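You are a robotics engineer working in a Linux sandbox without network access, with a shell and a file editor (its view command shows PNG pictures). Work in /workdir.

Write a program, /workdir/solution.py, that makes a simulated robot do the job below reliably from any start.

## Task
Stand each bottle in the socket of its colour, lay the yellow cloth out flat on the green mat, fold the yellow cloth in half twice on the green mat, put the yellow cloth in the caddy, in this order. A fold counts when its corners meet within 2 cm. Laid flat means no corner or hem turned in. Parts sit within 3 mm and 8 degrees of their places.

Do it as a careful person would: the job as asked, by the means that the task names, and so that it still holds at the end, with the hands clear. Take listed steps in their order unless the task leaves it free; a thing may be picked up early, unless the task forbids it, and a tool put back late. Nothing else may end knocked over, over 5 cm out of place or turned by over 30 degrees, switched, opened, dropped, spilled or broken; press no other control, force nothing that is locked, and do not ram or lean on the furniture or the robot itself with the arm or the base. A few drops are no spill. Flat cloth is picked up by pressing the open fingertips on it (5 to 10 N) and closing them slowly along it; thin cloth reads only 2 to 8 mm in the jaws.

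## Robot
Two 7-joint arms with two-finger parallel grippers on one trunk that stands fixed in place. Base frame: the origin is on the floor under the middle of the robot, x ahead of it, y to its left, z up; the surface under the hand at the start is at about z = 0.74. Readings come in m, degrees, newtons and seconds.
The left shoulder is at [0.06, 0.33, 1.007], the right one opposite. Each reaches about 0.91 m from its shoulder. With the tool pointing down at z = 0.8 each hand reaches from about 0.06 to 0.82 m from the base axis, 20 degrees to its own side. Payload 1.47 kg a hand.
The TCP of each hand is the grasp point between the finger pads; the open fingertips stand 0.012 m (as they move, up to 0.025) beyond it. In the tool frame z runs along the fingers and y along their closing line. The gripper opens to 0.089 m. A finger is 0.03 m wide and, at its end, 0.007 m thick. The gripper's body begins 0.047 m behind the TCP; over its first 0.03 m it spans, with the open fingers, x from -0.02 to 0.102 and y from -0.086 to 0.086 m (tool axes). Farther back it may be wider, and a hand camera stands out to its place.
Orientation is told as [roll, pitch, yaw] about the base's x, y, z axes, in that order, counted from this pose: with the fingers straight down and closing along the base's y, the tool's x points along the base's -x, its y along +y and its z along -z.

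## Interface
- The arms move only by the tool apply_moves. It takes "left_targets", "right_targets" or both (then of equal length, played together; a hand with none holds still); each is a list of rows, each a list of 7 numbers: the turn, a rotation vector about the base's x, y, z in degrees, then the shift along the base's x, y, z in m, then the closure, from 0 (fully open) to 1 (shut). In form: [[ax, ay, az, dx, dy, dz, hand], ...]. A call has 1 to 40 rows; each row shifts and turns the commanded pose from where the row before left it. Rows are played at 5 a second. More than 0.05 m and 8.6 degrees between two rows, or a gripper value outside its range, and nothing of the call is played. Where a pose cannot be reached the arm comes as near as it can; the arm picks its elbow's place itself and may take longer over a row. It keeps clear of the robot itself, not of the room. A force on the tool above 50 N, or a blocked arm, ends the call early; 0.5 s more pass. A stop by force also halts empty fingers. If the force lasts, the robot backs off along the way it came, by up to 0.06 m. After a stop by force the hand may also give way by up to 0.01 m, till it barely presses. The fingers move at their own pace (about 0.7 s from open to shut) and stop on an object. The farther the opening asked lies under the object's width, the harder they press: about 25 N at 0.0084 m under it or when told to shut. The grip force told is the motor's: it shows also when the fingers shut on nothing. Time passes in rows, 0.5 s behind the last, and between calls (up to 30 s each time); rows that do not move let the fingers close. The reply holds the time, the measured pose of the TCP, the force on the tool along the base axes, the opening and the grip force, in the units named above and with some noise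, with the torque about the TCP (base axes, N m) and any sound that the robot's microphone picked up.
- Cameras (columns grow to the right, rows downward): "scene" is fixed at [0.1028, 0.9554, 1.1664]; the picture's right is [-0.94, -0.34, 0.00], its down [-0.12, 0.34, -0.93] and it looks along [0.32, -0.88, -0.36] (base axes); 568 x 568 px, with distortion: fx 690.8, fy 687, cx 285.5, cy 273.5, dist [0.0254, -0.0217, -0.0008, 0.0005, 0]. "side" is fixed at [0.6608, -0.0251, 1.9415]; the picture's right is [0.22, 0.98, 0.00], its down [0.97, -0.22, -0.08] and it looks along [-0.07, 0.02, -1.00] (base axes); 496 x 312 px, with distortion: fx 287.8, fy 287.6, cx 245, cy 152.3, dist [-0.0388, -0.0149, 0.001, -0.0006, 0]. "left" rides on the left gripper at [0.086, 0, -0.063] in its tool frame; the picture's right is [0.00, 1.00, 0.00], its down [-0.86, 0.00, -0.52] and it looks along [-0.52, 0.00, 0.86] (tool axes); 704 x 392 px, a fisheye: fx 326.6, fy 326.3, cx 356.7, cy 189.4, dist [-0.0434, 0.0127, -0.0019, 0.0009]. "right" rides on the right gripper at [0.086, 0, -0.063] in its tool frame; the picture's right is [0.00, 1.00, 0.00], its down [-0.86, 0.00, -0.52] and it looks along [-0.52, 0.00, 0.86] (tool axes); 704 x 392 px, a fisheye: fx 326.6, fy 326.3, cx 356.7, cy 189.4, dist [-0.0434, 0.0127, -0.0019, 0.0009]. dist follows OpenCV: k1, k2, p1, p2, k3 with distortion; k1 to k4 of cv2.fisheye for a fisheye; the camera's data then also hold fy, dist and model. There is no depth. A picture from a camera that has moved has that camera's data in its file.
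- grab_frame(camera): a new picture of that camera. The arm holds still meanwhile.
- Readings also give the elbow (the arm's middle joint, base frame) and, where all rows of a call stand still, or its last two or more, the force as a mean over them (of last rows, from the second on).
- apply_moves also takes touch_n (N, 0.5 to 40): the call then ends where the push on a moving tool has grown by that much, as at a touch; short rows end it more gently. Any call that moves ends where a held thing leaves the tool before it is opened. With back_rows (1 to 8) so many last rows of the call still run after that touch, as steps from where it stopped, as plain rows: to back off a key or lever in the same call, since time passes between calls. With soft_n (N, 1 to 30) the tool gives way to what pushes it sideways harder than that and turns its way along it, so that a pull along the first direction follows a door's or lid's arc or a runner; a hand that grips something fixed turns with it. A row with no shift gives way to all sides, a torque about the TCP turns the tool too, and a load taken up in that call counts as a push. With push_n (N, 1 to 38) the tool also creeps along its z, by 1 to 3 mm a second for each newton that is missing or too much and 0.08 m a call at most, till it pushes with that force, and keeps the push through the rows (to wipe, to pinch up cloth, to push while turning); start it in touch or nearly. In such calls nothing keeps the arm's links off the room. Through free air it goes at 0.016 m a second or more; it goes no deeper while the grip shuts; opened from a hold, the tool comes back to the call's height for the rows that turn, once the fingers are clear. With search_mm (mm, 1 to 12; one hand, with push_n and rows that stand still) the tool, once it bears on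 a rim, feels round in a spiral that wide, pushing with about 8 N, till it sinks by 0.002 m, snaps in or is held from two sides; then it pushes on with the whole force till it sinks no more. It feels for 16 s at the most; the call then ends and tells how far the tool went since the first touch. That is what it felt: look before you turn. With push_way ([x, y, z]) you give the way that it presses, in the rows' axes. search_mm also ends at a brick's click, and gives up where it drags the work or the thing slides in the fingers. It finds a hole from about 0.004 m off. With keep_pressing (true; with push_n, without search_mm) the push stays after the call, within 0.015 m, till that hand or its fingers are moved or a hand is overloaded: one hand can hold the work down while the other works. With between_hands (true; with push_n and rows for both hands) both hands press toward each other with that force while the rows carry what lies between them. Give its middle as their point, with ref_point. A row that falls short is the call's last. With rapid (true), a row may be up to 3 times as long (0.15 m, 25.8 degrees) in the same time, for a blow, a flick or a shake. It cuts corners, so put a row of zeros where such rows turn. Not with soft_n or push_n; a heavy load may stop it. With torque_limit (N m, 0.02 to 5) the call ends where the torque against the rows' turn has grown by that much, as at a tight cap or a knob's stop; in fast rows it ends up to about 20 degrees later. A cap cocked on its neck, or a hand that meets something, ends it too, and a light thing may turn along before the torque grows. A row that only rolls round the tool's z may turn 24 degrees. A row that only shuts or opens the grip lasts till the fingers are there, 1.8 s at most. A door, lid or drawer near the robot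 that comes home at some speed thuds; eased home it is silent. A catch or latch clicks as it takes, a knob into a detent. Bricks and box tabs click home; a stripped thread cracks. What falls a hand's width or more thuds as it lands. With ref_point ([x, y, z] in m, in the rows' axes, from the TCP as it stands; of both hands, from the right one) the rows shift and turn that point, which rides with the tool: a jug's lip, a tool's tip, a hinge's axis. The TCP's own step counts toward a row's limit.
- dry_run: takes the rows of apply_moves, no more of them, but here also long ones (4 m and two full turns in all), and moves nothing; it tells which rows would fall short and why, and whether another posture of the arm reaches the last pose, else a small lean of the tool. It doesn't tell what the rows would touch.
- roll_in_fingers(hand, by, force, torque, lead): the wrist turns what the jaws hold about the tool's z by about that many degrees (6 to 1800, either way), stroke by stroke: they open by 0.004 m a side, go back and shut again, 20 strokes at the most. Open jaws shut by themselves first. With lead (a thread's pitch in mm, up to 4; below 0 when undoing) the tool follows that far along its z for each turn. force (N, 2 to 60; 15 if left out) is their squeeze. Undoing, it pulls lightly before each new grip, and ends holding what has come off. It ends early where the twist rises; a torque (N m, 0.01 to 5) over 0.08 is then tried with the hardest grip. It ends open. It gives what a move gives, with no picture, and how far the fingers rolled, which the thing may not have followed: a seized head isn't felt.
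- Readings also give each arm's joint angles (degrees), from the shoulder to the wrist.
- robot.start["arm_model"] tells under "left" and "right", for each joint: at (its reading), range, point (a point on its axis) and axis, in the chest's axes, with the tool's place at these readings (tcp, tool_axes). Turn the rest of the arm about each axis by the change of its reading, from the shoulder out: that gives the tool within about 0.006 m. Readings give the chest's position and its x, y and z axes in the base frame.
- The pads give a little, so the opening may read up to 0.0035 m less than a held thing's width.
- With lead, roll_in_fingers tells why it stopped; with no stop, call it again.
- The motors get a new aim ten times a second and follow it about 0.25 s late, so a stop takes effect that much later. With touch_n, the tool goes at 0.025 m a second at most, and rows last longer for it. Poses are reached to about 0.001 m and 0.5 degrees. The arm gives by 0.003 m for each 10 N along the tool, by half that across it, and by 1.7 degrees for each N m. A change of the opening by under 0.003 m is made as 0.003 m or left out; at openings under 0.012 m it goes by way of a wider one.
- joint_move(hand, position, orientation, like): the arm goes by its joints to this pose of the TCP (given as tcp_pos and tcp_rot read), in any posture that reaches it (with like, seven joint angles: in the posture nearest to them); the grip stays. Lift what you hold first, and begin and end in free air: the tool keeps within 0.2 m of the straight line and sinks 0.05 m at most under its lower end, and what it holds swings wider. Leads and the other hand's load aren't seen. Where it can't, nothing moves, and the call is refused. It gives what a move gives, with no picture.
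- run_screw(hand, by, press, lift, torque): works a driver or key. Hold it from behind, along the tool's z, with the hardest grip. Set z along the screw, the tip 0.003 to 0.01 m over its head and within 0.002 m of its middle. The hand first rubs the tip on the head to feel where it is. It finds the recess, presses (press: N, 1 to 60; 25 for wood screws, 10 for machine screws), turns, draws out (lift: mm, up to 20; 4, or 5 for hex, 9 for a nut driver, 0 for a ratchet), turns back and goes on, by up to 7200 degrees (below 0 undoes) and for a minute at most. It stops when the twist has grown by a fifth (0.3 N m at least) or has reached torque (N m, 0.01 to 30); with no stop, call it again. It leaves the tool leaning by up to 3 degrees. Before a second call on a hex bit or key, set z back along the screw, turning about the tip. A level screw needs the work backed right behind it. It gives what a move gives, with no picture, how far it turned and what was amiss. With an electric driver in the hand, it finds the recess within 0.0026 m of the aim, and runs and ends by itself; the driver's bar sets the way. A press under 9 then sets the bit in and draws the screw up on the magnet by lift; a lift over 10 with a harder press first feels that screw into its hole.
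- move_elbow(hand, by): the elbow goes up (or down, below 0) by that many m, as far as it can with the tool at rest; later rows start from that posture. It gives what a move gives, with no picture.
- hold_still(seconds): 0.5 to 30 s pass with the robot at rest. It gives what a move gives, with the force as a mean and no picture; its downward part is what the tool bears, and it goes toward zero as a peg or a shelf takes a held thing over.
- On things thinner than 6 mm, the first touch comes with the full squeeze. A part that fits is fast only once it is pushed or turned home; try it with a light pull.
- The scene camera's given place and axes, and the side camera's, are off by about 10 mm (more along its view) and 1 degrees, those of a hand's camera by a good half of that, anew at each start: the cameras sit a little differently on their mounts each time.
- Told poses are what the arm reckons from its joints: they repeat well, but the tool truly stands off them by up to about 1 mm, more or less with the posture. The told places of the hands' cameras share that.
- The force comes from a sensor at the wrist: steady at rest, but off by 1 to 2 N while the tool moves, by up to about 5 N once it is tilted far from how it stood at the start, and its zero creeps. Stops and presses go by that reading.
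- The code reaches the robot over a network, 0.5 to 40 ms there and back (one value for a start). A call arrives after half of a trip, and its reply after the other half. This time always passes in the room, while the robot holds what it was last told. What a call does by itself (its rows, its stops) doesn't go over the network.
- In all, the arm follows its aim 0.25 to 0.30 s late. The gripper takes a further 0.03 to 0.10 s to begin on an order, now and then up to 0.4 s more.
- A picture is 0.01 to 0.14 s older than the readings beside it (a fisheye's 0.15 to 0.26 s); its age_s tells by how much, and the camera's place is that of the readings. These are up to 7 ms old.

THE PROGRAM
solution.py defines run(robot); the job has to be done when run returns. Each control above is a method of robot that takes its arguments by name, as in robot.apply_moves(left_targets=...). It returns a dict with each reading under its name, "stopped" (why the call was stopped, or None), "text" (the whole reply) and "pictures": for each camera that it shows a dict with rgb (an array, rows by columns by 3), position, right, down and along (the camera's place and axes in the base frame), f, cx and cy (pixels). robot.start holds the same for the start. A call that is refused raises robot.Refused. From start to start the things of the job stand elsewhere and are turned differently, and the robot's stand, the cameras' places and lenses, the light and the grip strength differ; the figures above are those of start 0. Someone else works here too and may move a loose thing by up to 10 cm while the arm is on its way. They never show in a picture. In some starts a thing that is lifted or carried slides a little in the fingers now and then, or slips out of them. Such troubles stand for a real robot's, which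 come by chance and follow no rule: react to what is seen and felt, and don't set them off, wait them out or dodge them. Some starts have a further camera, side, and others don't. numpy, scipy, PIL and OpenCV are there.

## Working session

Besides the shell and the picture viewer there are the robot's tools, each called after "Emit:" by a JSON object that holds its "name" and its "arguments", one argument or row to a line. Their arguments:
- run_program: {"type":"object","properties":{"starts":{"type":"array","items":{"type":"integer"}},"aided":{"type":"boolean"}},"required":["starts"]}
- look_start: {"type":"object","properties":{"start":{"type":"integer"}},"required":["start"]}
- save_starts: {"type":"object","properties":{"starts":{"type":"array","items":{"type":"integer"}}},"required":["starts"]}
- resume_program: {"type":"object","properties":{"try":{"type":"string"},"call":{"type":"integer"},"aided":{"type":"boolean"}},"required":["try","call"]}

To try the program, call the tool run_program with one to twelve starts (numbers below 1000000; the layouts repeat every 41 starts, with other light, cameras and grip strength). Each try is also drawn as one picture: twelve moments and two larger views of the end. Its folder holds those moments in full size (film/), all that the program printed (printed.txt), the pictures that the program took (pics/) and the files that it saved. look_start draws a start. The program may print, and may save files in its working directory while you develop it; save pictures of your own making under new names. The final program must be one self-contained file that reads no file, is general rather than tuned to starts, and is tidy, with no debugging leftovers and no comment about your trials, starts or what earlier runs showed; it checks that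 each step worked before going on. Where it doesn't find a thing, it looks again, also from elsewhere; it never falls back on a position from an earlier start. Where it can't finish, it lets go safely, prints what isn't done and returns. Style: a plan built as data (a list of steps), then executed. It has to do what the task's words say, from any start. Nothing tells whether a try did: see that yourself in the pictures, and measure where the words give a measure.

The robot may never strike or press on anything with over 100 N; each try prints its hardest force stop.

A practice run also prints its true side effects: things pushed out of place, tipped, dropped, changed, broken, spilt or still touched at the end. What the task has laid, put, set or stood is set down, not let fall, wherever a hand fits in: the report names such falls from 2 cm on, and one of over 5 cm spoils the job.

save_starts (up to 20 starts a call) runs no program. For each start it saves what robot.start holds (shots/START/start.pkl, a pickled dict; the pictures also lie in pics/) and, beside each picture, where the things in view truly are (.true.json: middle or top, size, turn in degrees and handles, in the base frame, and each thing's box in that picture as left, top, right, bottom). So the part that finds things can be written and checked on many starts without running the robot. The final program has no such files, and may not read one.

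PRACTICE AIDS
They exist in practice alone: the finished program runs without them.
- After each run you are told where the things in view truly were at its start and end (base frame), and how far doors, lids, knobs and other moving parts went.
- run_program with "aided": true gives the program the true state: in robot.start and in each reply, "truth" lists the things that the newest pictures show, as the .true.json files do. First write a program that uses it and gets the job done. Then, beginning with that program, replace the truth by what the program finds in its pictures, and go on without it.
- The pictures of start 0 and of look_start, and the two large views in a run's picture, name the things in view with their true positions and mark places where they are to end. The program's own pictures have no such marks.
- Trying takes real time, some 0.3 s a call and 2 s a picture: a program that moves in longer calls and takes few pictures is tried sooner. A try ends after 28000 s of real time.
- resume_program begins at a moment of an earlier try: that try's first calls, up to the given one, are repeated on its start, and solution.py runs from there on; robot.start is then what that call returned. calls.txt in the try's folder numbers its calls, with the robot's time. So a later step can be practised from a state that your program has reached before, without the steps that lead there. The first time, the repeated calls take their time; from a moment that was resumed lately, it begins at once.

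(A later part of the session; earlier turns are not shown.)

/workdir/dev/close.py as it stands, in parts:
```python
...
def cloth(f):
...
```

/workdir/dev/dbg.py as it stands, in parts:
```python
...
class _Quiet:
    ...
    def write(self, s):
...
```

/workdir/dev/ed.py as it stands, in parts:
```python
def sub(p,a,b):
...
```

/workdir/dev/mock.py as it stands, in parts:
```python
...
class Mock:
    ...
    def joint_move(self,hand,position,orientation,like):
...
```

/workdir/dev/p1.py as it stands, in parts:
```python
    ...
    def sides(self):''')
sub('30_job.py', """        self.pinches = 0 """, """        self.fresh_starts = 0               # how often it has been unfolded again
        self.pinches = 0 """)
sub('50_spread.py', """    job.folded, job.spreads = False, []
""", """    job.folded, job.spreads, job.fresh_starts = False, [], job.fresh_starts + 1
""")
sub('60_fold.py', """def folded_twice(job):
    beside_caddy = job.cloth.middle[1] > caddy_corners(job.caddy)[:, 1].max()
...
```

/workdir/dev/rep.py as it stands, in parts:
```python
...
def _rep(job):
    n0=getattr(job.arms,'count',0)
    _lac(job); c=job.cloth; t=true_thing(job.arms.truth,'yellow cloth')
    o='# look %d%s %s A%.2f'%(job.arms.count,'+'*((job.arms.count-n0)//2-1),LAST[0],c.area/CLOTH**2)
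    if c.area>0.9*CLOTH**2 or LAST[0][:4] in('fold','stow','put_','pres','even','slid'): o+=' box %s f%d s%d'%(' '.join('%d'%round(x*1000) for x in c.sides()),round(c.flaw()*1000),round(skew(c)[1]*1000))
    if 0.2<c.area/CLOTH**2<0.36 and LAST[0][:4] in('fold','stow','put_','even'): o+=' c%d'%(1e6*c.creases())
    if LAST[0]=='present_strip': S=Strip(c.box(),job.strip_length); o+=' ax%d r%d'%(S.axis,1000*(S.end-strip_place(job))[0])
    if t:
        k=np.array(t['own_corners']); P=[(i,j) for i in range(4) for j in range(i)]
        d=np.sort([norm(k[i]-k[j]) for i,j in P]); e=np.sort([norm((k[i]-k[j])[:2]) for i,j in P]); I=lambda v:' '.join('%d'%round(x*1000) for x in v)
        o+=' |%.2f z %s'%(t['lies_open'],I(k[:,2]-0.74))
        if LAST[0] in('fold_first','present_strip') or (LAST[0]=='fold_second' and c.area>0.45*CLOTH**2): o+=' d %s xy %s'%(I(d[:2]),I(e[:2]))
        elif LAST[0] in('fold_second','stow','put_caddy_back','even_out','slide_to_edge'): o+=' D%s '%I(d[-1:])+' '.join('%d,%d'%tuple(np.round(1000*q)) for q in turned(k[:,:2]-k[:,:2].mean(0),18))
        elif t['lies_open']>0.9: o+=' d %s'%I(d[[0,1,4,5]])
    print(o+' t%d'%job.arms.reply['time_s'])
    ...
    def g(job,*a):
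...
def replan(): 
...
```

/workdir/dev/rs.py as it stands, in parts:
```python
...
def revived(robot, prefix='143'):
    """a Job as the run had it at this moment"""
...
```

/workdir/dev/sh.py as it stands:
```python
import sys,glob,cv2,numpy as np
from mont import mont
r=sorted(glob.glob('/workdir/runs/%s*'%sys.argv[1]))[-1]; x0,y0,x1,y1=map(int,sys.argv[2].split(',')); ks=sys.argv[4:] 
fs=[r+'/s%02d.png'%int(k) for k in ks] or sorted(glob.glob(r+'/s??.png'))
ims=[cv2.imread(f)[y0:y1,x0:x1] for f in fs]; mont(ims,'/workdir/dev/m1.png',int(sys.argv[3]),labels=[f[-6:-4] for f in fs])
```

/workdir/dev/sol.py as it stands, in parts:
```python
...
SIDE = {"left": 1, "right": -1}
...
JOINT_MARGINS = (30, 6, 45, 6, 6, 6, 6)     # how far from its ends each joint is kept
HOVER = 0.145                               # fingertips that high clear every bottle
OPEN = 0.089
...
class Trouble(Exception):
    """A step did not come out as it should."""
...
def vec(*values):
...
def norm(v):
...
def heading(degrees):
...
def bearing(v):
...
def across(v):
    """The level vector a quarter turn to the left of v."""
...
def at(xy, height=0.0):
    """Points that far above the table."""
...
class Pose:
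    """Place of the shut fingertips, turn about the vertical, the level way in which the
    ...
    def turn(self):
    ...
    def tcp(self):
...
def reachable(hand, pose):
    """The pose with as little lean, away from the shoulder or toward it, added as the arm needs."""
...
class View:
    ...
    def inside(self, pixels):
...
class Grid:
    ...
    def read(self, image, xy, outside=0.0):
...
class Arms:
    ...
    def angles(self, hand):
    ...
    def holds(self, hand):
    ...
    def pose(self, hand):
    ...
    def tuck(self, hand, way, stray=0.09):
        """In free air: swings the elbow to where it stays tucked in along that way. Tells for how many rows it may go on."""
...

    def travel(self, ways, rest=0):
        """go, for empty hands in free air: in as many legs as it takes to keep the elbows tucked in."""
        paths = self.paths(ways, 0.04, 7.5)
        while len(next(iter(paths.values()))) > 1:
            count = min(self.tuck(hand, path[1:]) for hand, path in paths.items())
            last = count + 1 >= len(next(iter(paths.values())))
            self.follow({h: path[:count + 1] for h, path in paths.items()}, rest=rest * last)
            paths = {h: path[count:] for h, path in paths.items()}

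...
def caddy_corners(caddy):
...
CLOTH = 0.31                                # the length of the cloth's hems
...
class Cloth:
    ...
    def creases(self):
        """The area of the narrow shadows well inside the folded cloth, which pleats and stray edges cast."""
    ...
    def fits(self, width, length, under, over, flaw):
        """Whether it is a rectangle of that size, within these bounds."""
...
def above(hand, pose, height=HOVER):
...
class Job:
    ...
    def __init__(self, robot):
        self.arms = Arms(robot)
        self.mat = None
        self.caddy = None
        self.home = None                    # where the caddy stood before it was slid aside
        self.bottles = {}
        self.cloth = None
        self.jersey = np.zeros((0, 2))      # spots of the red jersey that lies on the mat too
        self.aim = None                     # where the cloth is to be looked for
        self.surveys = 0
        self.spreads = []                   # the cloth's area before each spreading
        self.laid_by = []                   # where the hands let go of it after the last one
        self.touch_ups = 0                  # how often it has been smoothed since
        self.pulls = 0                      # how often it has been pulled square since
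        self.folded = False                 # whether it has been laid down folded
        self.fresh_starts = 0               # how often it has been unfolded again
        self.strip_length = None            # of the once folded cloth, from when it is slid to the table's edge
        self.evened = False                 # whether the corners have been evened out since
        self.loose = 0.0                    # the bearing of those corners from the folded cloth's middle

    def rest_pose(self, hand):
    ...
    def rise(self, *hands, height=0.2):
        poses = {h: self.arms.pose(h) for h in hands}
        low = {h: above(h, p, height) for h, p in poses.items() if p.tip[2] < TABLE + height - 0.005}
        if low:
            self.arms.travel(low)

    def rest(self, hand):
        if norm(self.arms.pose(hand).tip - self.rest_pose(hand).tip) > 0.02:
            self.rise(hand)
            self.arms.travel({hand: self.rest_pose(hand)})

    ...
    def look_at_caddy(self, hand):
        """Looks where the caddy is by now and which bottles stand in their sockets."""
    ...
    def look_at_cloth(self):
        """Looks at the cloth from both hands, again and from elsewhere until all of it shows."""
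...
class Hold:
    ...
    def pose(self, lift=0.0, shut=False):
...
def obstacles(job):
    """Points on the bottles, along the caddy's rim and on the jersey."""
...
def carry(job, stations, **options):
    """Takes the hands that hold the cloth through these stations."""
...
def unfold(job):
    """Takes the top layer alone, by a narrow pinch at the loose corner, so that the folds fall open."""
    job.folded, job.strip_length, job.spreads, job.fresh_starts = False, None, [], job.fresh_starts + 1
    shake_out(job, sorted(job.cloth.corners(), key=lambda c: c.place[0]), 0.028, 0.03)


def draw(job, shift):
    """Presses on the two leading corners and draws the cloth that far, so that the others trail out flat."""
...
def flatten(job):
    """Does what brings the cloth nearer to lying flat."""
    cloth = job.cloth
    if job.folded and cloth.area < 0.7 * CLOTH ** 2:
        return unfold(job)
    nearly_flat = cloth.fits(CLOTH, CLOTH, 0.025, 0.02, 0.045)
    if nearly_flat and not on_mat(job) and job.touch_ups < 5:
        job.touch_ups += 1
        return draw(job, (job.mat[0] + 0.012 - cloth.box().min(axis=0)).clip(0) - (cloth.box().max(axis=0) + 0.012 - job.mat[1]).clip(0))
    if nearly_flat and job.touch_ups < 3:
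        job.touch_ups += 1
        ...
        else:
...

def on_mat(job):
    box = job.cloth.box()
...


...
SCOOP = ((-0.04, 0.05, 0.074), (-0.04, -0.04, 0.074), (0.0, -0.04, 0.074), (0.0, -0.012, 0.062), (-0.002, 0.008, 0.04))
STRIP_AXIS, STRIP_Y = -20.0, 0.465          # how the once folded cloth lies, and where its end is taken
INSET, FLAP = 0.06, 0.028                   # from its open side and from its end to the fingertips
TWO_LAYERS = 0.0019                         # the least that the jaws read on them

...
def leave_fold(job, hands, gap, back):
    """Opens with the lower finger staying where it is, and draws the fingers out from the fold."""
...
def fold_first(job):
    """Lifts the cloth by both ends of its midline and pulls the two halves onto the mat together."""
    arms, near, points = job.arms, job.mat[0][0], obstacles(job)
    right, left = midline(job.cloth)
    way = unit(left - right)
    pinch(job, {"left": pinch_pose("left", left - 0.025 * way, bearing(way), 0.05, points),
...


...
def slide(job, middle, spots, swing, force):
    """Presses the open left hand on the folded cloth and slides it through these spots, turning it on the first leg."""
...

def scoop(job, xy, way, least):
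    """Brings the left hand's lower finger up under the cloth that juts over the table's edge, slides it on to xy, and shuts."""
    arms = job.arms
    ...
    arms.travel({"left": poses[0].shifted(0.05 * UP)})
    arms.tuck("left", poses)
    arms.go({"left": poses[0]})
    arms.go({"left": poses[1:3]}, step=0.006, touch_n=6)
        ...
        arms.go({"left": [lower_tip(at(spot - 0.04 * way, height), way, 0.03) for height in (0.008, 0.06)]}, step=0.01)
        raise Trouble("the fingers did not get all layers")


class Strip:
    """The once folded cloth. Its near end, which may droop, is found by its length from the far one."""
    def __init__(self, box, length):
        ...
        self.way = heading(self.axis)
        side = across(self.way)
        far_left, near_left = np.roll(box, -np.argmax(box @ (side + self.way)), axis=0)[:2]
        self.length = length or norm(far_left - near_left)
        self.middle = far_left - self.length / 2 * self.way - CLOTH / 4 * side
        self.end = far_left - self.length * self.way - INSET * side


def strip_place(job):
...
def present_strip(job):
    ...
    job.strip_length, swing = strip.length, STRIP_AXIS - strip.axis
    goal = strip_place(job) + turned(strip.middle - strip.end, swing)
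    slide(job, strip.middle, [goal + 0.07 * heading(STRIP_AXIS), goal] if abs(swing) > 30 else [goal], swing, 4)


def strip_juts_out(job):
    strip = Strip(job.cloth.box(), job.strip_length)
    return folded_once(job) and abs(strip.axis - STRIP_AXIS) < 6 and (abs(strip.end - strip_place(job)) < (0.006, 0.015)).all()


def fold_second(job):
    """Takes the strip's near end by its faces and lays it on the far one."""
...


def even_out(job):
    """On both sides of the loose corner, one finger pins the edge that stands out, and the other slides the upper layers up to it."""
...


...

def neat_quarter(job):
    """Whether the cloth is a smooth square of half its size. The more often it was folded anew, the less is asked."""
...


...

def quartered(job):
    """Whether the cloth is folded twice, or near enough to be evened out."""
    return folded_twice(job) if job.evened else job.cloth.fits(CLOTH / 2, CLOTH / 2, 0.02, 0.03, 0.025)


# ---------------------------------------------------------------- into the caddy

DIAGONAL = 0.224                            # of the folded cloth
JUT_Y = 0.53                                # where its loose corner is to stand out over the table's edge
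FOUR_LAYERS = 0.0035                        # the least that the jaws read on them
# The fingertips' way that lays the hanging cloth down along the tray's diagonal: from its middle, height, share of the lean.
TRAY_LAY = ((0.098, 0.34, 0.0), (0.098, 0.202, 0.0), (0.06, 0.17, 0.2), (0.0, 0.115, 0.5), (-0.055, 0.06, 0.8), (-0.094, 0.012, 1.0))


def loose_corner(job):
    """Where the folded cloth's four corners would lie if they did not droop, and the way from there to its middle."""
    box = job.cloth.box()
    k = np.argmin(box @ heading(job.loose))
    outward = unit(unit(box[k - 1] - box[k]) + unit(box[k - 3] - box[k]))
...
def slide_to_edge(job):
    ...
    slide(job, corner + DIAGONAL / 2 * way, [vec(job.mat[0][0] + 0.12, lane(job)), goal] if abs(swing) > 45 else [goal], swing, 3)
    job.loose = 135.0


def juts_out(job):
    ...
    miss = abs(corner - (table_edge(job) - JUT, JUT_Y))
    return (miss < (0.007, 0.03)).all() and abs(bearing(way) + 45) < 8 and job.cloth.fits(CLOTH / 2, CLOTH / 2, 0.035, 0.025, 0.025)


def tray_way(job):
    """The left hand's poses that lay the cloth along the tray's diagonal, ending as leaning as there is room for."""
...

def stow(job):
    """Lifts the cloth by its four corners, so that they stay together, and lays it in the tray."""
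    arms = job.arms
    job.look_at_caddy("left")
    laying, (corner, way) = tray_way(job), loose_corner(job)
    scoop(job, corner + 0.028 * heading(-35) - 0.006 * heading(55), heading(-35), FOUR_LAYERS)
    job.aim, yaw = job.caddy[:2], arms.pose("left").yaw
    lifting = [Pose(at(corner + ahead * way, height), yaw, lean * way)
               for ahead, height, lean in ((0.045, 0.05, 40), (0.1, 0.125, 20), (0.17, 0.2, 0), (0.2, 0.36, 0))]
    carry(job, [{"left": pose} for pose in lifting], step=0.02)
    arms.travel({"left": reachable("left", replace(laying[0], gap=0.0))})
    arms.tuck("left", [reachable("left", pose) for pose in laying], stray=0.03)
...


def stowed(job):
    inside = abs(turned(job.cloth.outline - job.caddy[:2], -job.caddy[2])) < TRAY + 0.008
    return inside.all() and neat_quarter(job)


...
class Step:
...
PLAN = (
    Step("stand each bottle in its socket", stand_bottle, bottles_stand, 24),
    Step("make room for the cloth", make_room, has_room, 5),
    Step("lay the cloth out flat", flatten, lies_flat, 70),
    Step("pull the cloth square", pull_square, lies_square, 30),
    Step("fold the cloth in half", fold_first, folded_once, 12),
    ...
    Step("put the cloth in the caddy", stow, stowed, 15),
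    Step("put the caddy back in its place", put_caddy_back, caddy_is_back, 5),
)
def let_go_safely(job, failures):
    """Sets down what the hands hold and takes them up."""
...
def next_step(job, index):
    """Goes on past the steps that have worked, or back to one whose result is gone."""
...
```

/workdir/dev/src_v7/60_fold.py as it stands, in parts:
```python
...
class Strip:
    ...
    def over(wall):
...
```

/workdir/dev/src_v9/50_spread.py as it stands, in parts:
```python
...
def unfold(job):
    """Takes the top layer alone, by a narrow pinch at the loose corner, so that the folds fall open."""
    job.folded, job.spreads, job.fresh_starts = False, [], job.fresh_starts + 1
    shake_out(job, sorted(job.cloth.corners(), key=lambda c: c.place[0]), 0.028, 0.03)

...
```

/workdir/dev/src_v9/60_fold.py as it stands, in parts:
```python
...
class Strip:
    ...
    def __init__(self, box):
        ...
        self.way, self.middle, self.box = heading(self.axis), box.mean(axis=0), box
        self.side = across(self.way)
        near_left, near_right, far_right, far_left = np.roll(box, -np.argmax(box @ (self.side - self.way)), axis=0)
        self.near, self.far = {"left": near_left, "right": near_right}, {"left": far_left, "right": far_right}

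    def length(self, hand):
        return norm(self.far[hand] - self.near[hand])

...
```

Emit:
{"name": "resume_program", "arguments": {
  "try": "145_start158",
  "call": 331,
  "aided": true
}}

```text
start 158: the program ran to its end; ended at 694 s after 70 calls; force stops 0; side effects: none; picture: runs/157_start158/film.png
truly, at the start (base frame, m): bike wash bottle middle [0.368, -0.117, 0.803], turned -110.0 degrees; wet lube bottle middle [0.36, -0.039, 0.799], turned -97.0 degrees; chain cleaner bottle middle [0.37, 0.035, 0.798], turned -84.0 degrees; dry lube bottle middle [0.472, 0.037, 0.799], turned -70.0 degrees; frame polish bottle middle [0.465, -0.035, 0.794], turned -70.0 degrees; tyre sealant bottle middle [0.474, -0.115, 0.801], turned -70.0 degrees; yellow cloth middle [0.516, 0.353, 0.758], its own corners [[0.553, 0.235, 0.741], [0.516, 0.354, 0.741], [0.395, 0.453, 0.741], [0.624, 0.364, 0.741]], 32% lying open; green mat top [0.56, 0.125, 0.74], turned -90.0 degrees; caddy top [0.425, -0.041, 0.744], turned -90.0 degrees; folded red jersey middle [0.455, -0.375, 0.771], turned -89.0 degrees; folded red jersey middle [0.465, -0.371, 0.75], turned -91.0 degrees; care caddy middle [0.46, -0.075, 0.755], turned -90.0 degrees
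truly, at the end (base frame, m): bike wash bottle middle [0.57, 0.043, 0.803], turned -110.0 degrees; wet lube bottle middle [0.57, -0.032, 0.799], turned -97.0 degrees; chain cleaner bottle middle [0.57, -0.11, 0.798], turned -84.0 degrees; dry lube bottle middle [0.57, -0.194, 0.799], turned -70.0 degrees; frame polish bottle middle [0.476, -0.194, 0.794], turned -70.0 degrees; tyre sealant bottle middle [0.376, -0.195, 0.801], turned -70.0 degrees; yellow cloth middle [0.466, 0.365, 0.744], its own corners [[0.562, 0.407, 0.752], [0.56, 0.405, 0.744], [0.559, 0.407, 0.743], [0.553, 0.398, 0.765]], 27% lying open; green mat top [0.56, 0.125, 0.74], turned -90.0 degrees; caddy top [0.425, -0.041, 0.744], turned -90.0 degrees; new bearing middle [0.588, 0.613, 0.762], turned -90.0 degrees; scrap tin middle [0.675, 0.575, 0.754], turned -90.0 degrees; care caddy middle [0.46, -0.075, 0.755], turned -90.0 degrees
# look 2 present_strip A0.49 box 157 176 259 335 f19 s64 ax-23 r7 |0.50 z 3 5 4 1 d 1 3 xy 1 2 t608
# look 4 present_strip A0.49 box 160 175 254 332 f18 s62 ax-20 r2 |0.50 z 2 5 4 0 d 1 3 xy 1 2 t627
# L 0.3180317672923071
#  1 presented g13.7 0,58,2 313,54,5 313,55,4 -1,58,0 [-0.6, -0.1, -1.2] [ 33. -62. -48. 130. -41.  77.  -2.]
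# shut 2.9
#  2 held g2.9 2,53,17 313,54,5 313,55,3 2,40,5 [-0.9, 0.1, -2.5] [-109.    2.   32.  171.   77.   56.  -81.]
#  3 way g2.9 42,41,83 313,54,5 313,55,4 45,23,82 [-0.7, -0.4, -1.6] [-90. -39.  46. 166.  66.  68. -24.]
#  4 way g2.9 141,50,165 313,54,5 313,55,3 132,31,159 [-0.7, 0.0, -0.4] [-88. -55.  65. 144.  50.  75.  15.]
#  5 way g2.9 262,56,94 313,54,5 313,55,3 241,40,104 [-0.5, -0.6, 1.3] [-124.  -63.  104.   99.   36.   94.   36.]
#  6 way g2.9 314,54,24 314,53,5 313,55,4 289,44,41 [-0.4, -0.4, 1.6] [-135.  -73.  113.   81.   38.   98.   43.]
#  7 left g23.6 316,56,12 315,54,4 313,55,3 311,45,25 [-0.5, -0.6, 1.5] [-139.  -68.  109.   70.   35.  110.   44.]
# look 6 fold_second A0.27 box 158 160 160 161 f4 s2 c7 |0.27 z 12 4 3 25 D25 2,4 1,1 0,3 -3,-8 t693
#  8 end g14.9 316,56,12 315,54,4 313,55,3 311,45,25 [-0.8, 0.1, -1.4] [-130.   58.  126.  124.  -46.   75.    8.]
```

```bash
cd /workdir/dev; python3 sh.py 157_start158 0,150,568,568 4
```

```text
(no output)
```

View /workdir/dev/m1.png

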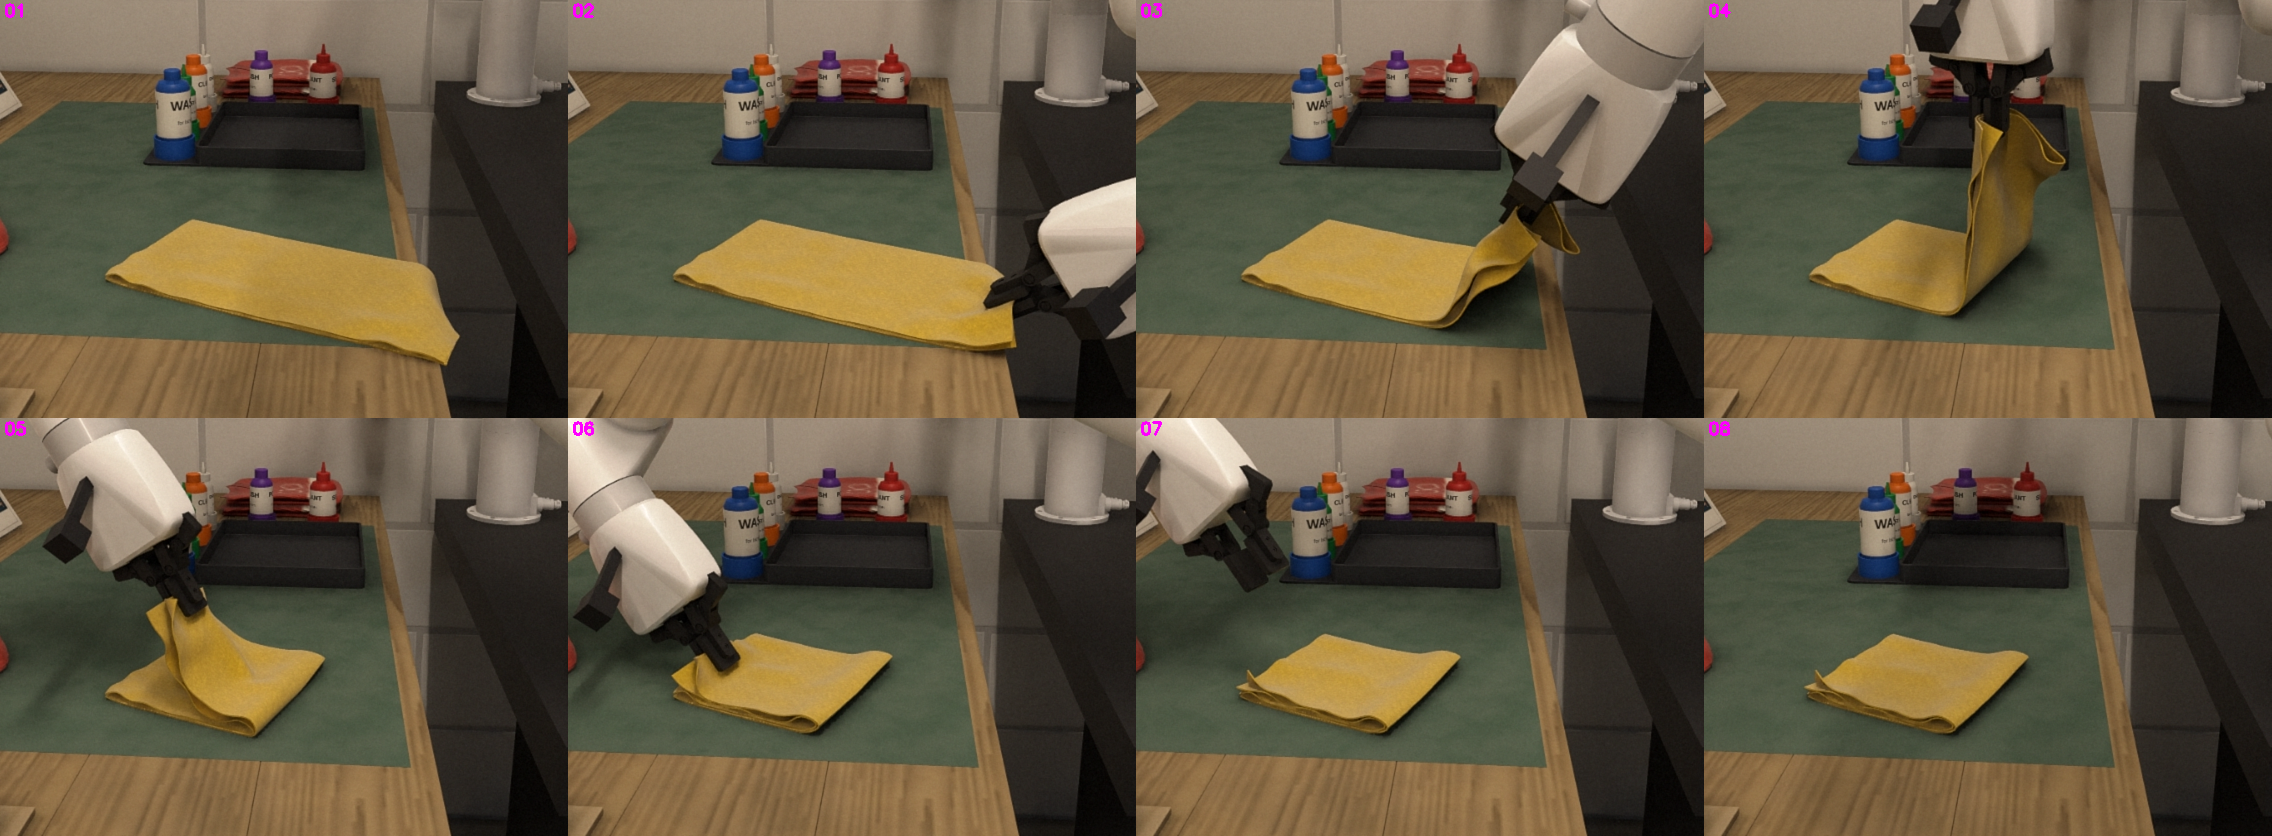

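```bash
cd /workdir/runs; for s in 156 157 158 159 160 161 162 163 164 165 166 167; do echo -n "$s: "; grep '^# look' 145_start$s/log.txt | awk '{n=$4; if(n=="fold_first"&&!f){f=1; print sp; print prev}; if(n~/^spread/) sp=$0; prev=$0; if(f==1&&(n=="fold_first"||n=="fold_second"||n=="even_out")) print; if(n=="even_out"&&f==1) f=2}' | sed -E 's/# look [0-9+]+ ([a-z_]+(\([^)]*\))?) .*\|[0-9.]+ z ([-0-9]+ [-0-9]+ [-0-9]+ [-0-9]+)( D[0-9]+)?.*/\1 [\3]\4;/' | tr '\n' ' '; echo; done; grep -h '^# look' 145_start158/log.txt | cut -c1-150 | head -14
```

```text
156: spread(3,2) [1 3 15 17]; iron [1 3 9 20]; fold_first [1 7 1 1]; fold_second [1 4 10 1] D29; even_out [2 7 11 1] D15; 
157: spread(2,3) [6 1 6 15]; pull_square [6 1 1 17]; fold_first [8 3 1 1]; fold_second [13 2 1 19] D33; even_out [10 2 1 19] D29; 
158: spread(2,3) [1 1 1 14]; pull_square [1 1 1 17]; fold_first [3 4 3 1]; fold_second [9 4 3 21] D30; even_out [4 1 1 20] D20; 
159: spread(3,2) [1 3 13 20]; iron [1 3 4 18]; fold_first [1 5 1 1]; fold_second [2 3 10 1] D10; even_out [2 3 8 1] D14; 
160: spread(2,1) [1 17 13 2]; iron [1 14 7 2]; fold_first [9 1 1 5]; fold_second [6 14 1 5] D177; even_out [6 14 1 4] D178; 
161: spread(2,1) [9 19 18 1]; pull_square [5 17 8 1]; fold_first [10 2 1 3]; fold_second [17 2 1 4]; fold_second [3 11 1 4] D26; even_out [2 4 1 3] D28; 
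162: spread(0,3) [1 18 1 1]; draw [1 15 1 1]; fold_first [10 17 18 12]; fold_second [7 12 20 13] D21; even_out [6 13 15 11] D15; 
163: spread(1,0) [18 12 10 3]; pull_square [11 9 9 3]; fold_first [1 1 14 7]; fold_second [16 1 10 12] D22; even_out [7 1 7 8] D13; 
164: spread(1?,0) [23 15 1 1]; iron [22 13 1 1]; fold_first [1 1 5 2]; fold_second [10 1 2 4] D23; even_out [6 1 2 6] D15; 
165: spread(2,3) [3 1 1 1]; iron [3 1 1 1]; fold_first [18 5 5 12]; fold_first [1 1 8 4]; fold_second [11 1 5 9] D15; even_out [8 1 3 4] D10; 
166: spread(1,0) [11 13 1 13]; iron [9 15 1 9]; fold_first [1 1 3 10]; fold_second [12 1 4 6] D24; even_out [6 1 2 3] D18; 
167: spread(2,3) [3 1 1 1]; pull_square [2 1 1 1]; fold_first [7 7 6 4]; fold_second [1 6 6 5]; fold_first [6 5 2 3]; fold_second [6 6 23 23] D32; even_out [5 4 13 14] D23; 
# look 24 stand_bottle A0.32 |0.32 z 1 1 1 1 t250
# look 26 spread(2,0) A0.55 |0.55 z 10 1 9 1 t311
# look 28 spread(1,0) A0.91 box 276 281 310 313 f16 s5 |0.88 z 12 18 10 1 t360
# look 30 spread(2,3) A1.02 box 309 311 312 320 f16 s3 |0.97 z 1 1 1 14 d 295 295 400 439 t406
# look 32 draw A1.04 box 311 314 315 321 f14 s4 |0.99 z 1 1 1 14 d 297 298 412 443 t426
# look 34 iron A1.04 box 314 314 315 320 f14 s5 |0.99 z 1 1 1 14 d 297 298 412 443 t433
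# look 36 iron A1.05 box 312 315 317 318 f8 s6 |0.99 z 1 1 1 17 d 310 311 436 446 t480
# look 38 pull_square A1.04 box 311 314 316 316 f8 s9 |0.99 z 1 1 1 17 d 308 310 438 439 t498
# look 40 pull_square A1.04 box 313 314 315 316 f6 s11 |0.99 z 1 1 1 17 d 308 309 430 448 t516
# look 42 pull_square A1.04 box 310 313 317 317 f9 s9 |1.00 z 1 1 1 17 d 307 309 437 440 t538
# look 44 fold_first A0.53 box 157 159 314 318 f6 s0 |0.51 z 3 4 3 1 d 2 3 xy 2 2 t581
# look 46 turn_strip A0.53 box 158 158 314 320 f7 s1 ax-17 r11 |0.52 z 4 4 3 1 d 1 4 xy 1 3 t605
# look 49 fold_second A0.27 box 158 159 161 161 f6 s1 c49 |0.26 z 9 4 3 21 D30 7,3 4,5 2,6 -13,-13 t665
# look 51 even_out A0.27 box 157 158 163 165 f11 s2 c0 |0.27 z 4 1 1 20 D20 5,3 1,-1 -3,0 -4,-2 t697
```

```bash
cd /workdir/dev; python3 - <<'EOF'
from ed import sub
sub('60_fold.py','''STRIP_AXIS, STRIP_Y = -20.0, 0.465          # how the once folded cloth lies, and where its end is taken
INSET, FLAP = 0.06, 0.028                   # from its open side and from its end to the fingertips
''','''STRIP_AXIS, STRIP_Y = -15.0, 0.513          # how the once folded cloth lies, and where its open corner juts out
INSET, FLAP = 0.05, 0.03                    # from its open side and from its end to the fingertips that take it
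# The fingertips' way that bends a corner up against the table: from where they took it, height, lean.
BEND = ((0.002, 0.01, 30), (0.004, 0.005, 0), (0.005, 0.004, -22))
# Their way that lays the strip's end over: the angle at which the lifted half stands, lean.
SECOND_LAY = ((165, 52), (140, 40), (115, 22), (90, 0), (60, -22), (35, -36), (15, -44), (0, -44))
''')
sub('60_fold.py','def scoop(job, xy, way, least):','def scoop(job, xy, way, least, onward):')
sub('60_fold.py','''    arms.tuck("left", poses)
''','''    arms.tuck("left", [*poses, *(reachable("left", pose) for pose in onward)])
''')
sub('60_fold.py','''        raise Trouble("the fingers did not get all layers")
''','''        raise Trouble("the fingers did not get all layers")
    carry(job, [{"left": pose} for pose in onward], step=0.012, turn=5, rest=1)
''')
sub('60_fold.py','''"""Brings the left hand's lower finger up under the cloth that juts over the table's edge, slides it on to xy, and shuts."""''','''"""Brings the left hand's lower finger up under the cloth that juts over the table's edge, shuts at xy, and carries it onward."""''')
sub('60_fold.py','''        side = across(self.way)
        far_left, near_left = np.roll(box, -np.argmax(box @ (side + self.way)), axis=0)[:2]
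        self.length = length or norm(far_left - near_left)
        self.middle = far_left - self.length / 2 * self.way - CLOTH / 4 * side
        self.end = far_left - self.length * self.way - INSET * side
''','''        self.side = across(self.way)
        far_left, near_left = np.roll(box, -np.argmax(box @ (self.side + self.way)), axis=0)[:2]
        self.length = length or norm(far_left - near_left)
        self.corner = far_left - self.length * self.way
        self.middle = self.corner + self.length / 2 * self.way - CLOTH / 4 * self.side
''')
sub('60_fold.py','strip.middle - strip.end','strip.middle - strip.corner')
sub('60_fold.py','abs(strip.axis - STRIP_AXIS) < 6 and (abs(strip.end - strip_place(job)) < (0.006, 0.015)).all()','abs(strip.axis - STRIP_AXIS) < 5 and (abs(strip.corner - strip_place(job)) < (0.0055, 0.015)).all()')
s=open('src/60_fold.py').read()
a=s.index('def fold_second'); b=s.index('def even_out')
s=s[:a]+'''def bend_corner(job):
    """Bends the jutting corner up. It comes to lie on top and the other way round, and would else curl away from the others."""
    strip = Strip(job.cloth.box(), job.strip_length)
    way = heading(strip.axis - 20)
    xy = strip.corner + 0.033 * way - 0.004 * across(way)
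    scoop(job, xy, way, 0.0005, [Pose(at(xy + ahead * way, height), bearing(way) + 270, lean * way) for ahead, height, lean in BEND])
    leave_fold(job, ["left"], 0.024, 0.015)
    job.bent = True


def corner_is_bent(job):
    return job.bent and strip_juts_out(job)


def fold_second(job):
    """Takes the strip's near end by its faces and lays it on the far one."""
    strip = Strip(job.cloth.box(), job.strip_length)
    hinge, radius, lay = strip.corner + strip.length / 2 * strip.way - INSET * strip.side, strip.length / 2 - FLAP, []
    for angle, lean in SECOND_LAY:
        along, height = radius * heading(angle) * (0.48 + 0.5 / abs(heading(angle)).sum() if angle else 1)
        lay.append(Pose(at(hinge + along * strip.way, 0.012 + height), strip.axis + 270, lean * strip.way))
    scoop(job, hinge - radius * strip.way, strip.way, TWO_LAYERS, lay)
    job.aim, job.loose = strip.middle + CLOTH / 4 * strip.way, strip.axis + 45
    leave_fold(job, ["left"], 0.024, 0.035)


def slide_onto_mat(job):
    slide(job, job.cloth.middle, [job.cloth.middle + onto_mat(job)], 0, 3)


'''+s[b:]
a=s.index('def neat_quarter')
s=s[:a]+'''def quartered(job):
    """Whether the cloth is folded twice, or near enough to be evened out. The more often it was folded anew, the less is asked."""
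    ease = 0.001 * job.fresh_starts
    if job.evened:
        return job.cloth.fits(CLOTH / 2, CLOTH / 2, 0.013 + ease, 0.018 + ease, 0.014 + ease) and job.cloth.creases() < 0.0005 + 0.1 * ease
    return job.cloth.fits(CLOTH / 2, CLOTH / 2, 0.02, 0.03, 0.025)


def quartered_on_mat(job):
    return quartered(job) and on_mat(job)


def folded_twice(job):
    """Once it has been slid to the table's edge, where it droops, it only has to look much the same and be beside the caddy."""
    if job.slid:
        return job.cloth.fits(CLOTH / 2, CLOTH / 2, 0.04, 0.03, 0.03) and job.cloth.middle[1] > caddy_corners(job.caddy)[:, 1].max()
    return quartered_on_mat(job) and (job.evened or job.cloth.fits(CLOTH / 2, CLOTH / 2, 0.006, 0.010, 0.008))
'''
open('src/60_fold.py','w').write(s)
sub('50_spread.py','''        return draw(job, (job.mat[0] + 0.012 - cloth.box().min(axis=0)).clip(0) - (cloth.box().max(axis=0) + 0.012 - job.mat[1]).clip(0))''','''        return draw(job, onto_mat(job))''')
sub('50_spread.py','''def on_mat(job):''','''def onto_mat(job):
    """The shift that brings all of the cloth onto the mat."""
    box = job.cloth.box()
    return (job.mat[0] + 0.012 - box.min(axis=0)).clip(0) - (box.max(axis=0) + 0.012 - job.mat[1]).clip(0)


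def on_mat(job):''')
sub('50_spread.py','''    job.folded, job.strip_length, job.spreads, job.fresh_starts = False, None, [], job.fresh_starts + 1
''','''    job.folded, job.spreads, job.fresh_starts = False, [], job.fresh_starts + 1
''')
sub('60_fold.py','''    arms, near, points = job.arms, job.mat[0][0], obstacles(job)
''','''    arms, near, points = job.arms, job.mat[0][0], obstacles(job)
    job.strip_length, job.bent, job.evened, job.slid = None, False, False, False
''')
sub('30_job.py','''        self.evened = False                 # whether the corners have been evened out since
        self.loose = 0.0                    # the bearing of those corners from the folded cloth's middle
''','''        self.bent = False                   # whether its corner has been bent up
        self.loose = 0.0                    # the bearing of the twice folded cloth's loose corners from its middle
        self.evened = False                 # whether they have been evened out
        self.slid = False                   # whether they have been slid to the table's edge
''')
sub('30_job.py','''        if low:
            self.arms.travel(low)
''','''        if low:
            self.arms.travel(low)
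        for hand in hands:
            if self.arms.angles(hand)[5] < 0 and not self.arms.holds(hand):
                self.arms.unwind(hand, above(hand, self.rest_pose(hand), 0.28))
''')
sub('10_core.py','''    def travel(self''','''    def unwind(self, hand, pose):
        """In free air: goes to the pose by the joints, to turn a wrist back that has flipped over."""
        like = EASY_POSTURE * vec(SIDE[hand], 1, SIDE[hand], 1, SIDE[hand], 1, SIDE[hand])
        self.reply = self.robot.joint_move(hand=hand, position=pose.tcp.tolist(), like=like.tolist(),
                                           orientation=pose.turn.as_euler("xyz", degrees=True).tolist())

    def travel(self''')
sub('10_core.py','''HOVER = 0.145''','''EASY_POSTURE = np.array([37, -46, -46, 136, -31, 82, 7])     # of the left arm at rest
HOVER = 0.145''')
s=open('src/65_stow.py').read()
a=s.index('def stow(job)'); b=s.index('    arms.travel({"left": reachable("left", replace(laying[0]')
s=s[:a]+'''def stow(job):
    """Lifts the cloth by its four corners, so that they stay together, and lays it in the tray."""
    arms, way = job.arms, heading(-35)
    job.look_at_caddy("left")
    laying, (corner, inward) = tray_way(job), loose_corner(job)
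    lifting = [Pose(at(corner + ahead * inward, height), bearing(way) + 270, lean * inward) for ahead, height, lean in LIFT]
    scoop(job, corner + 0.03 * way - 0.004 * across(way), way, FOUR_LAYERS, lifting)
    job.aim = job.caddy[:2]
'''+s[b:]
s=s.replace("# The fingertips' way that lays the hanging","# The fingertips' way that lifts it: from that corner, height, lean.\nLIFT = ((0.045, 0.05, 40), (0.1, 0.125, 20), (0.17, 0.2, 0), (0.2, 0.36, 0))\n# Their way that lays the hanging")
s=s.replace("    job.loose = 135.0\n","    job.loose, job.slid = 135.0, True\n")
s=s.replace("    return (miss < (0.007, 0.03)).all() and abs(bearing(way) + 45) < 8 and job.cloth.fits(CLOTH / 2, CLOTH / 2, 0.035, 0.025, 0.025)","    return (miss < (0.006, 0.03)).all() and abs(bearing(way) + 45) < 8 and folded_twice(job)")
s=s.replace("    return inside.all() and neat_quarter(job)","    return inside.all() and job.cloth.fits(CLOTH / 2, CLOTH / 2, 0.018, 0.022, 0.02)")
open('src/65_stow.py','w').write(s)
s=open('src/70_plan.py').read()
a=s.index('    Step("lay the cloth out flat"'); b=s.index('    Step("put the caddy back')
s=s[:a]+'''    Step("lay the cloth out flat", flatten, lies_flat, 45),
    Step("pull the cloth square", pull_square, lies_square, 20),
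    Step("fold the cloth in half", fold_first, folded_once, 6),
    Step("slide the strip's end over the table's edge", present_strip, strip_juts_out, 20),
    Step("bend its corner up", bend_corner, corner_is_bent, 8),
    Step("fold the cloth in half again", fold_second, quartered, 8),
    Step("have the folded cloth on the mat", slide_onto_mat, quartered_on_mat, 8),
    Step("even out its corners", even_out, folded_twice, 5),
    Step("slide its corners over the table's edge", slide_to_edge, juts_out, 15),
    Step("put the cloth in the caddy", stow, stowed, 8),
'''+s[b:]
open('src/70_plan.py','w').write(s)
r=open('rep.py').read()
r=r.replace("(S.end-strip_place","(S.corner-strip_place").replace("if LAST[0]=='present_strip': S","if LAST[0] in('present_strip','bend_corner'): S").replace("in('fold_first','present_strip')","in('fold_first','present_strip','bend_corner')").replace("'pres','even'","'pres','bend','even'").replace("'even_out','slide_to_edge')","'even_out','slide_to_edge','slide_onto_mat')").replace("LAST[0] in('stow','fold_second')","LAST[0] in('stow','fold_second','bend_corner')")
open('rep.py','w').write(r)
r=open('sm.py').read()
r=r.replace("elif s=='turn_strip': o.append('T[r%s d%s]'%(g(r' r(-?\\d+)'),g(r' d ([\\d ]+) xy')))","elif s in('present_strip','bend_corner'): o.append('%s[r%s d%s]'%(s[0].upper(),g(r' r(-?\\d+)'),g(r' d ([\\d ]+) xy')))\n            elif s in('slide_to_edge','slide_onto_mat'): o.append('%s[D%s]'%(s[-3:],g(r' D(\\d+)')))")
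open('sm.py','w').write(r)
EOF
cat > e6.py <<'EOF'
def run(robot):
    replan(); job=revived(robot,'145'); job.folded=True; index=4
    for _ in range(14):
        index=next_step(job,index)
        if index<4 or index==len(PLAN): break
        try: PLAN[index].do(job)
        except Trouble as e: print('# ',open('log.txt').read().split('\n')[-3][-200:]); let_go_safely(job,(Trouble,robot.Refused))
        job.look_at_cloth()
    print('# end',index)
EOF
./mk.sh dev/rep.py dev/rs.py dev/e6.py; python3 -m pyflakes sol.py
```

```text
python3.13: No module named pyflakes
```

Emit:
{"name": "resume_program", "arguments": {
  "try": "145_start158",
  "call": 331,
  "aided": true
}}

```text
start 158: the program ran to its end; ended at 1013 s after 257 calls; force stops 0; side effects: none; picture: runs/158_start158/film.png
truly, at the start (base frame, m): bike wash bottle middle [0.368, -0.117, 0.803], turned -110.0 degrees; wet lube bottle middle [0.36, -0.039, 0.799], turned -97.0 degrees; chain cleaner bottle middle [0.37, 0.035, 0.798], turned -84.0 degrees; dry lube bottle middle [0.472, 0.037, 0.799], turned -70.0 degrees; frame polish bottle middle [0.465, -0.035, 0.794], turned -70.0 degrees; tyre sealant bottle middle [0.474, -0.115, 0.801], turned -70.0 degrees; yellow cloth middle [0.516, 0.353, 0.758], its own corners [[0.553, 0.235, 0.741], [0.516, 0.354, 0.741], [0.395, 0.453, 0.741], [0.624, 0.364, 0.741]], 32% lying open; green mat top [0.56, 0.125, 0.74], turned -90.0 degrees; caddy top [0.425, -0.041, 0.744], turned -90.0 degrees; folded red jersey middle [0.455, -0.375, 0.771], turned -89.0 degrees; folded red jersey middle [0.465, -0.371, 0.75], turned -91.0 degrees; care caddy middle [0.46, -0.075, 0.755], turned -90.0 degrees
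truly, at the end (base frame, m): bike wash bottle middle [0.57, 0.043, 0.803], turned -110.0 degrees; wet lube bottle middle [0.57, -0.032, 0.799], turned -97.0 degrees; chain cleaner bottle middle [0.57, -0.11, 0.798], turned -84.0 degrees; dry lube bottle middle [0.57, -0.194, 0.799], turned -70.0 degrees; frame polish bottle middle [0.476, -0.194, 0.794], turned -70.0 degrees; tyre sealant bottle middle [0.376, -0.195, 0.801], turned -70.0 degrees; yellow cloth middle [0.317, 0.444, 0.744], its own corners [[0.255, 0.531, 0.739], [0.253, 0.521, 0.731], [0.254, 0.521, 0.73], [0.258, 0.492, 0.766]], 26% lying open; green mat top [0.56, 0.125, 0.74], turned -90.0 degrees; caddy top [0.425, -0.041, 0.744], turned -90.0 degrees; new bearing middle [0.588, 0.613, 0.762], turned -90.0 degrees
t of its way t832
#  -1.0, 0.0, -1.6] g79.2 b[0.56 0.98] p[0.3  1.08]  left hand out of reach, approached as far as the arm can: row 2 (row 2: joint 2, 4 at its end (1 is at the shoulder); short by 0.03 m and 3.0 degrees)
# look 20 stow A0.26 box 150 157 163 164 f15 s1 c1834 |0.26 z -1 -9 -10 26 D48 -5,14 -3,4 -2,4 10,-22 t841
# TROUBLE stow an arm fell short of its way t861
#  .0, -0.1, -1.7] g79.6 b[0.56 0.98] p[0.3  1.09]  left hand out of reach, approached as far as the arm can: row 2 (row 2: joint 2, 4 at its end (1 is at the shoulder); short by 0.028 m and 3.0 degrees)
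# look 24 stow A0.26 box 150 157 163 164 f15 s1 c1807 |0.26 z -1 -9 -10 26 D48 -5,14 -3,4 -2,4 10,-22 t870
# TROUBLE stow an arm fell short of its way t889
#  1.0, 0.1, -1.8] g79.6 b[0.55 0.98] p[0.33 1.08]  left hand out of reach, approached as far as the arm can: row 3 (row 3: joint 2, 4 at its end (1 is at the shoulder); short by 0.026 m and 3.0 degrees)
# look 28 stow A0.26 box 149 157 162 166 f15 s0 c1823 |0.26 z -1 -9 -10 26 D48 -5,14 -3,4 -2,4 10,-22 t898
# TROUBLE stow an arm fell short of its way t917
#  .0, -0.3, -1.6] g80.0 b[0.55 0.98] p[0.32 1.09]  left hand out of reach, approached as far as the arm can: row 3 (row 3: joint 2, 4 at its end (1 is at the shoulder); short by 0.027 m and 3.0 degrees)
# look 32 stow A0.26 box 149 157 163 164 f15 s2 c1735 |0.26 z -1 -9 -10 26 D48 -5,14 -3,4 -2,4 10,-22 t926
# TROUBLE stow an arm fell short of its way t947
#  .9, -0.4, -1.9] g79.2 b[0.56 0.98] p[0.32 1.08]  left hand out of reach, approached as far as the arm can: row 3 (row 3: joint 2, 4 at its end (1 is at the shoulder); short by 0.028 m and 3.0 degrees)
# look 36 stow A0.26 box 151 157 162 163 f15 s1 c1753 |0.26 z -1 -9 -10 26 D48 -5,14 -3,4 -2,4 10,-22 t956
# TROUBLE stow an arm fell short of its way t976
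#  .0, -0.3, -1.6] g79.6 b[0.56 0.98] p[0.29 1.08]  left hand out of reach, approached as far as the arm can: row 2 (row 2: joint 2, 4 at its end (1 is at the shoulder); short by 0.029 m and 3.0 degrees)
# look 40 stow A0.26 box 150 157 162 164 f14 s1 c1772 |0.26 z -1 -9 -10 26 D48 -5,14 -3,4 -2,4 10,-22 t985
# TROUBLE stow an arm fell short of its way t1004
#  -0.8, 0.1, -1.5] g81.6 b[0.56 0.98] p[0.29 1.08]  left hand out of reach, approached as far as the arm can: row 2 (row 2: joint 2, 4 at its end (1 is at the shoulder); short by 0.03 m and 3.0 degrees)
# look 44 stow A0.26 box 150 157 162 164 f14 s0 c1748 |0.26 z -1 -9 -10 26 D48 -5,14 -3,4 -2,4 10,-22 t1013
# end 11
```

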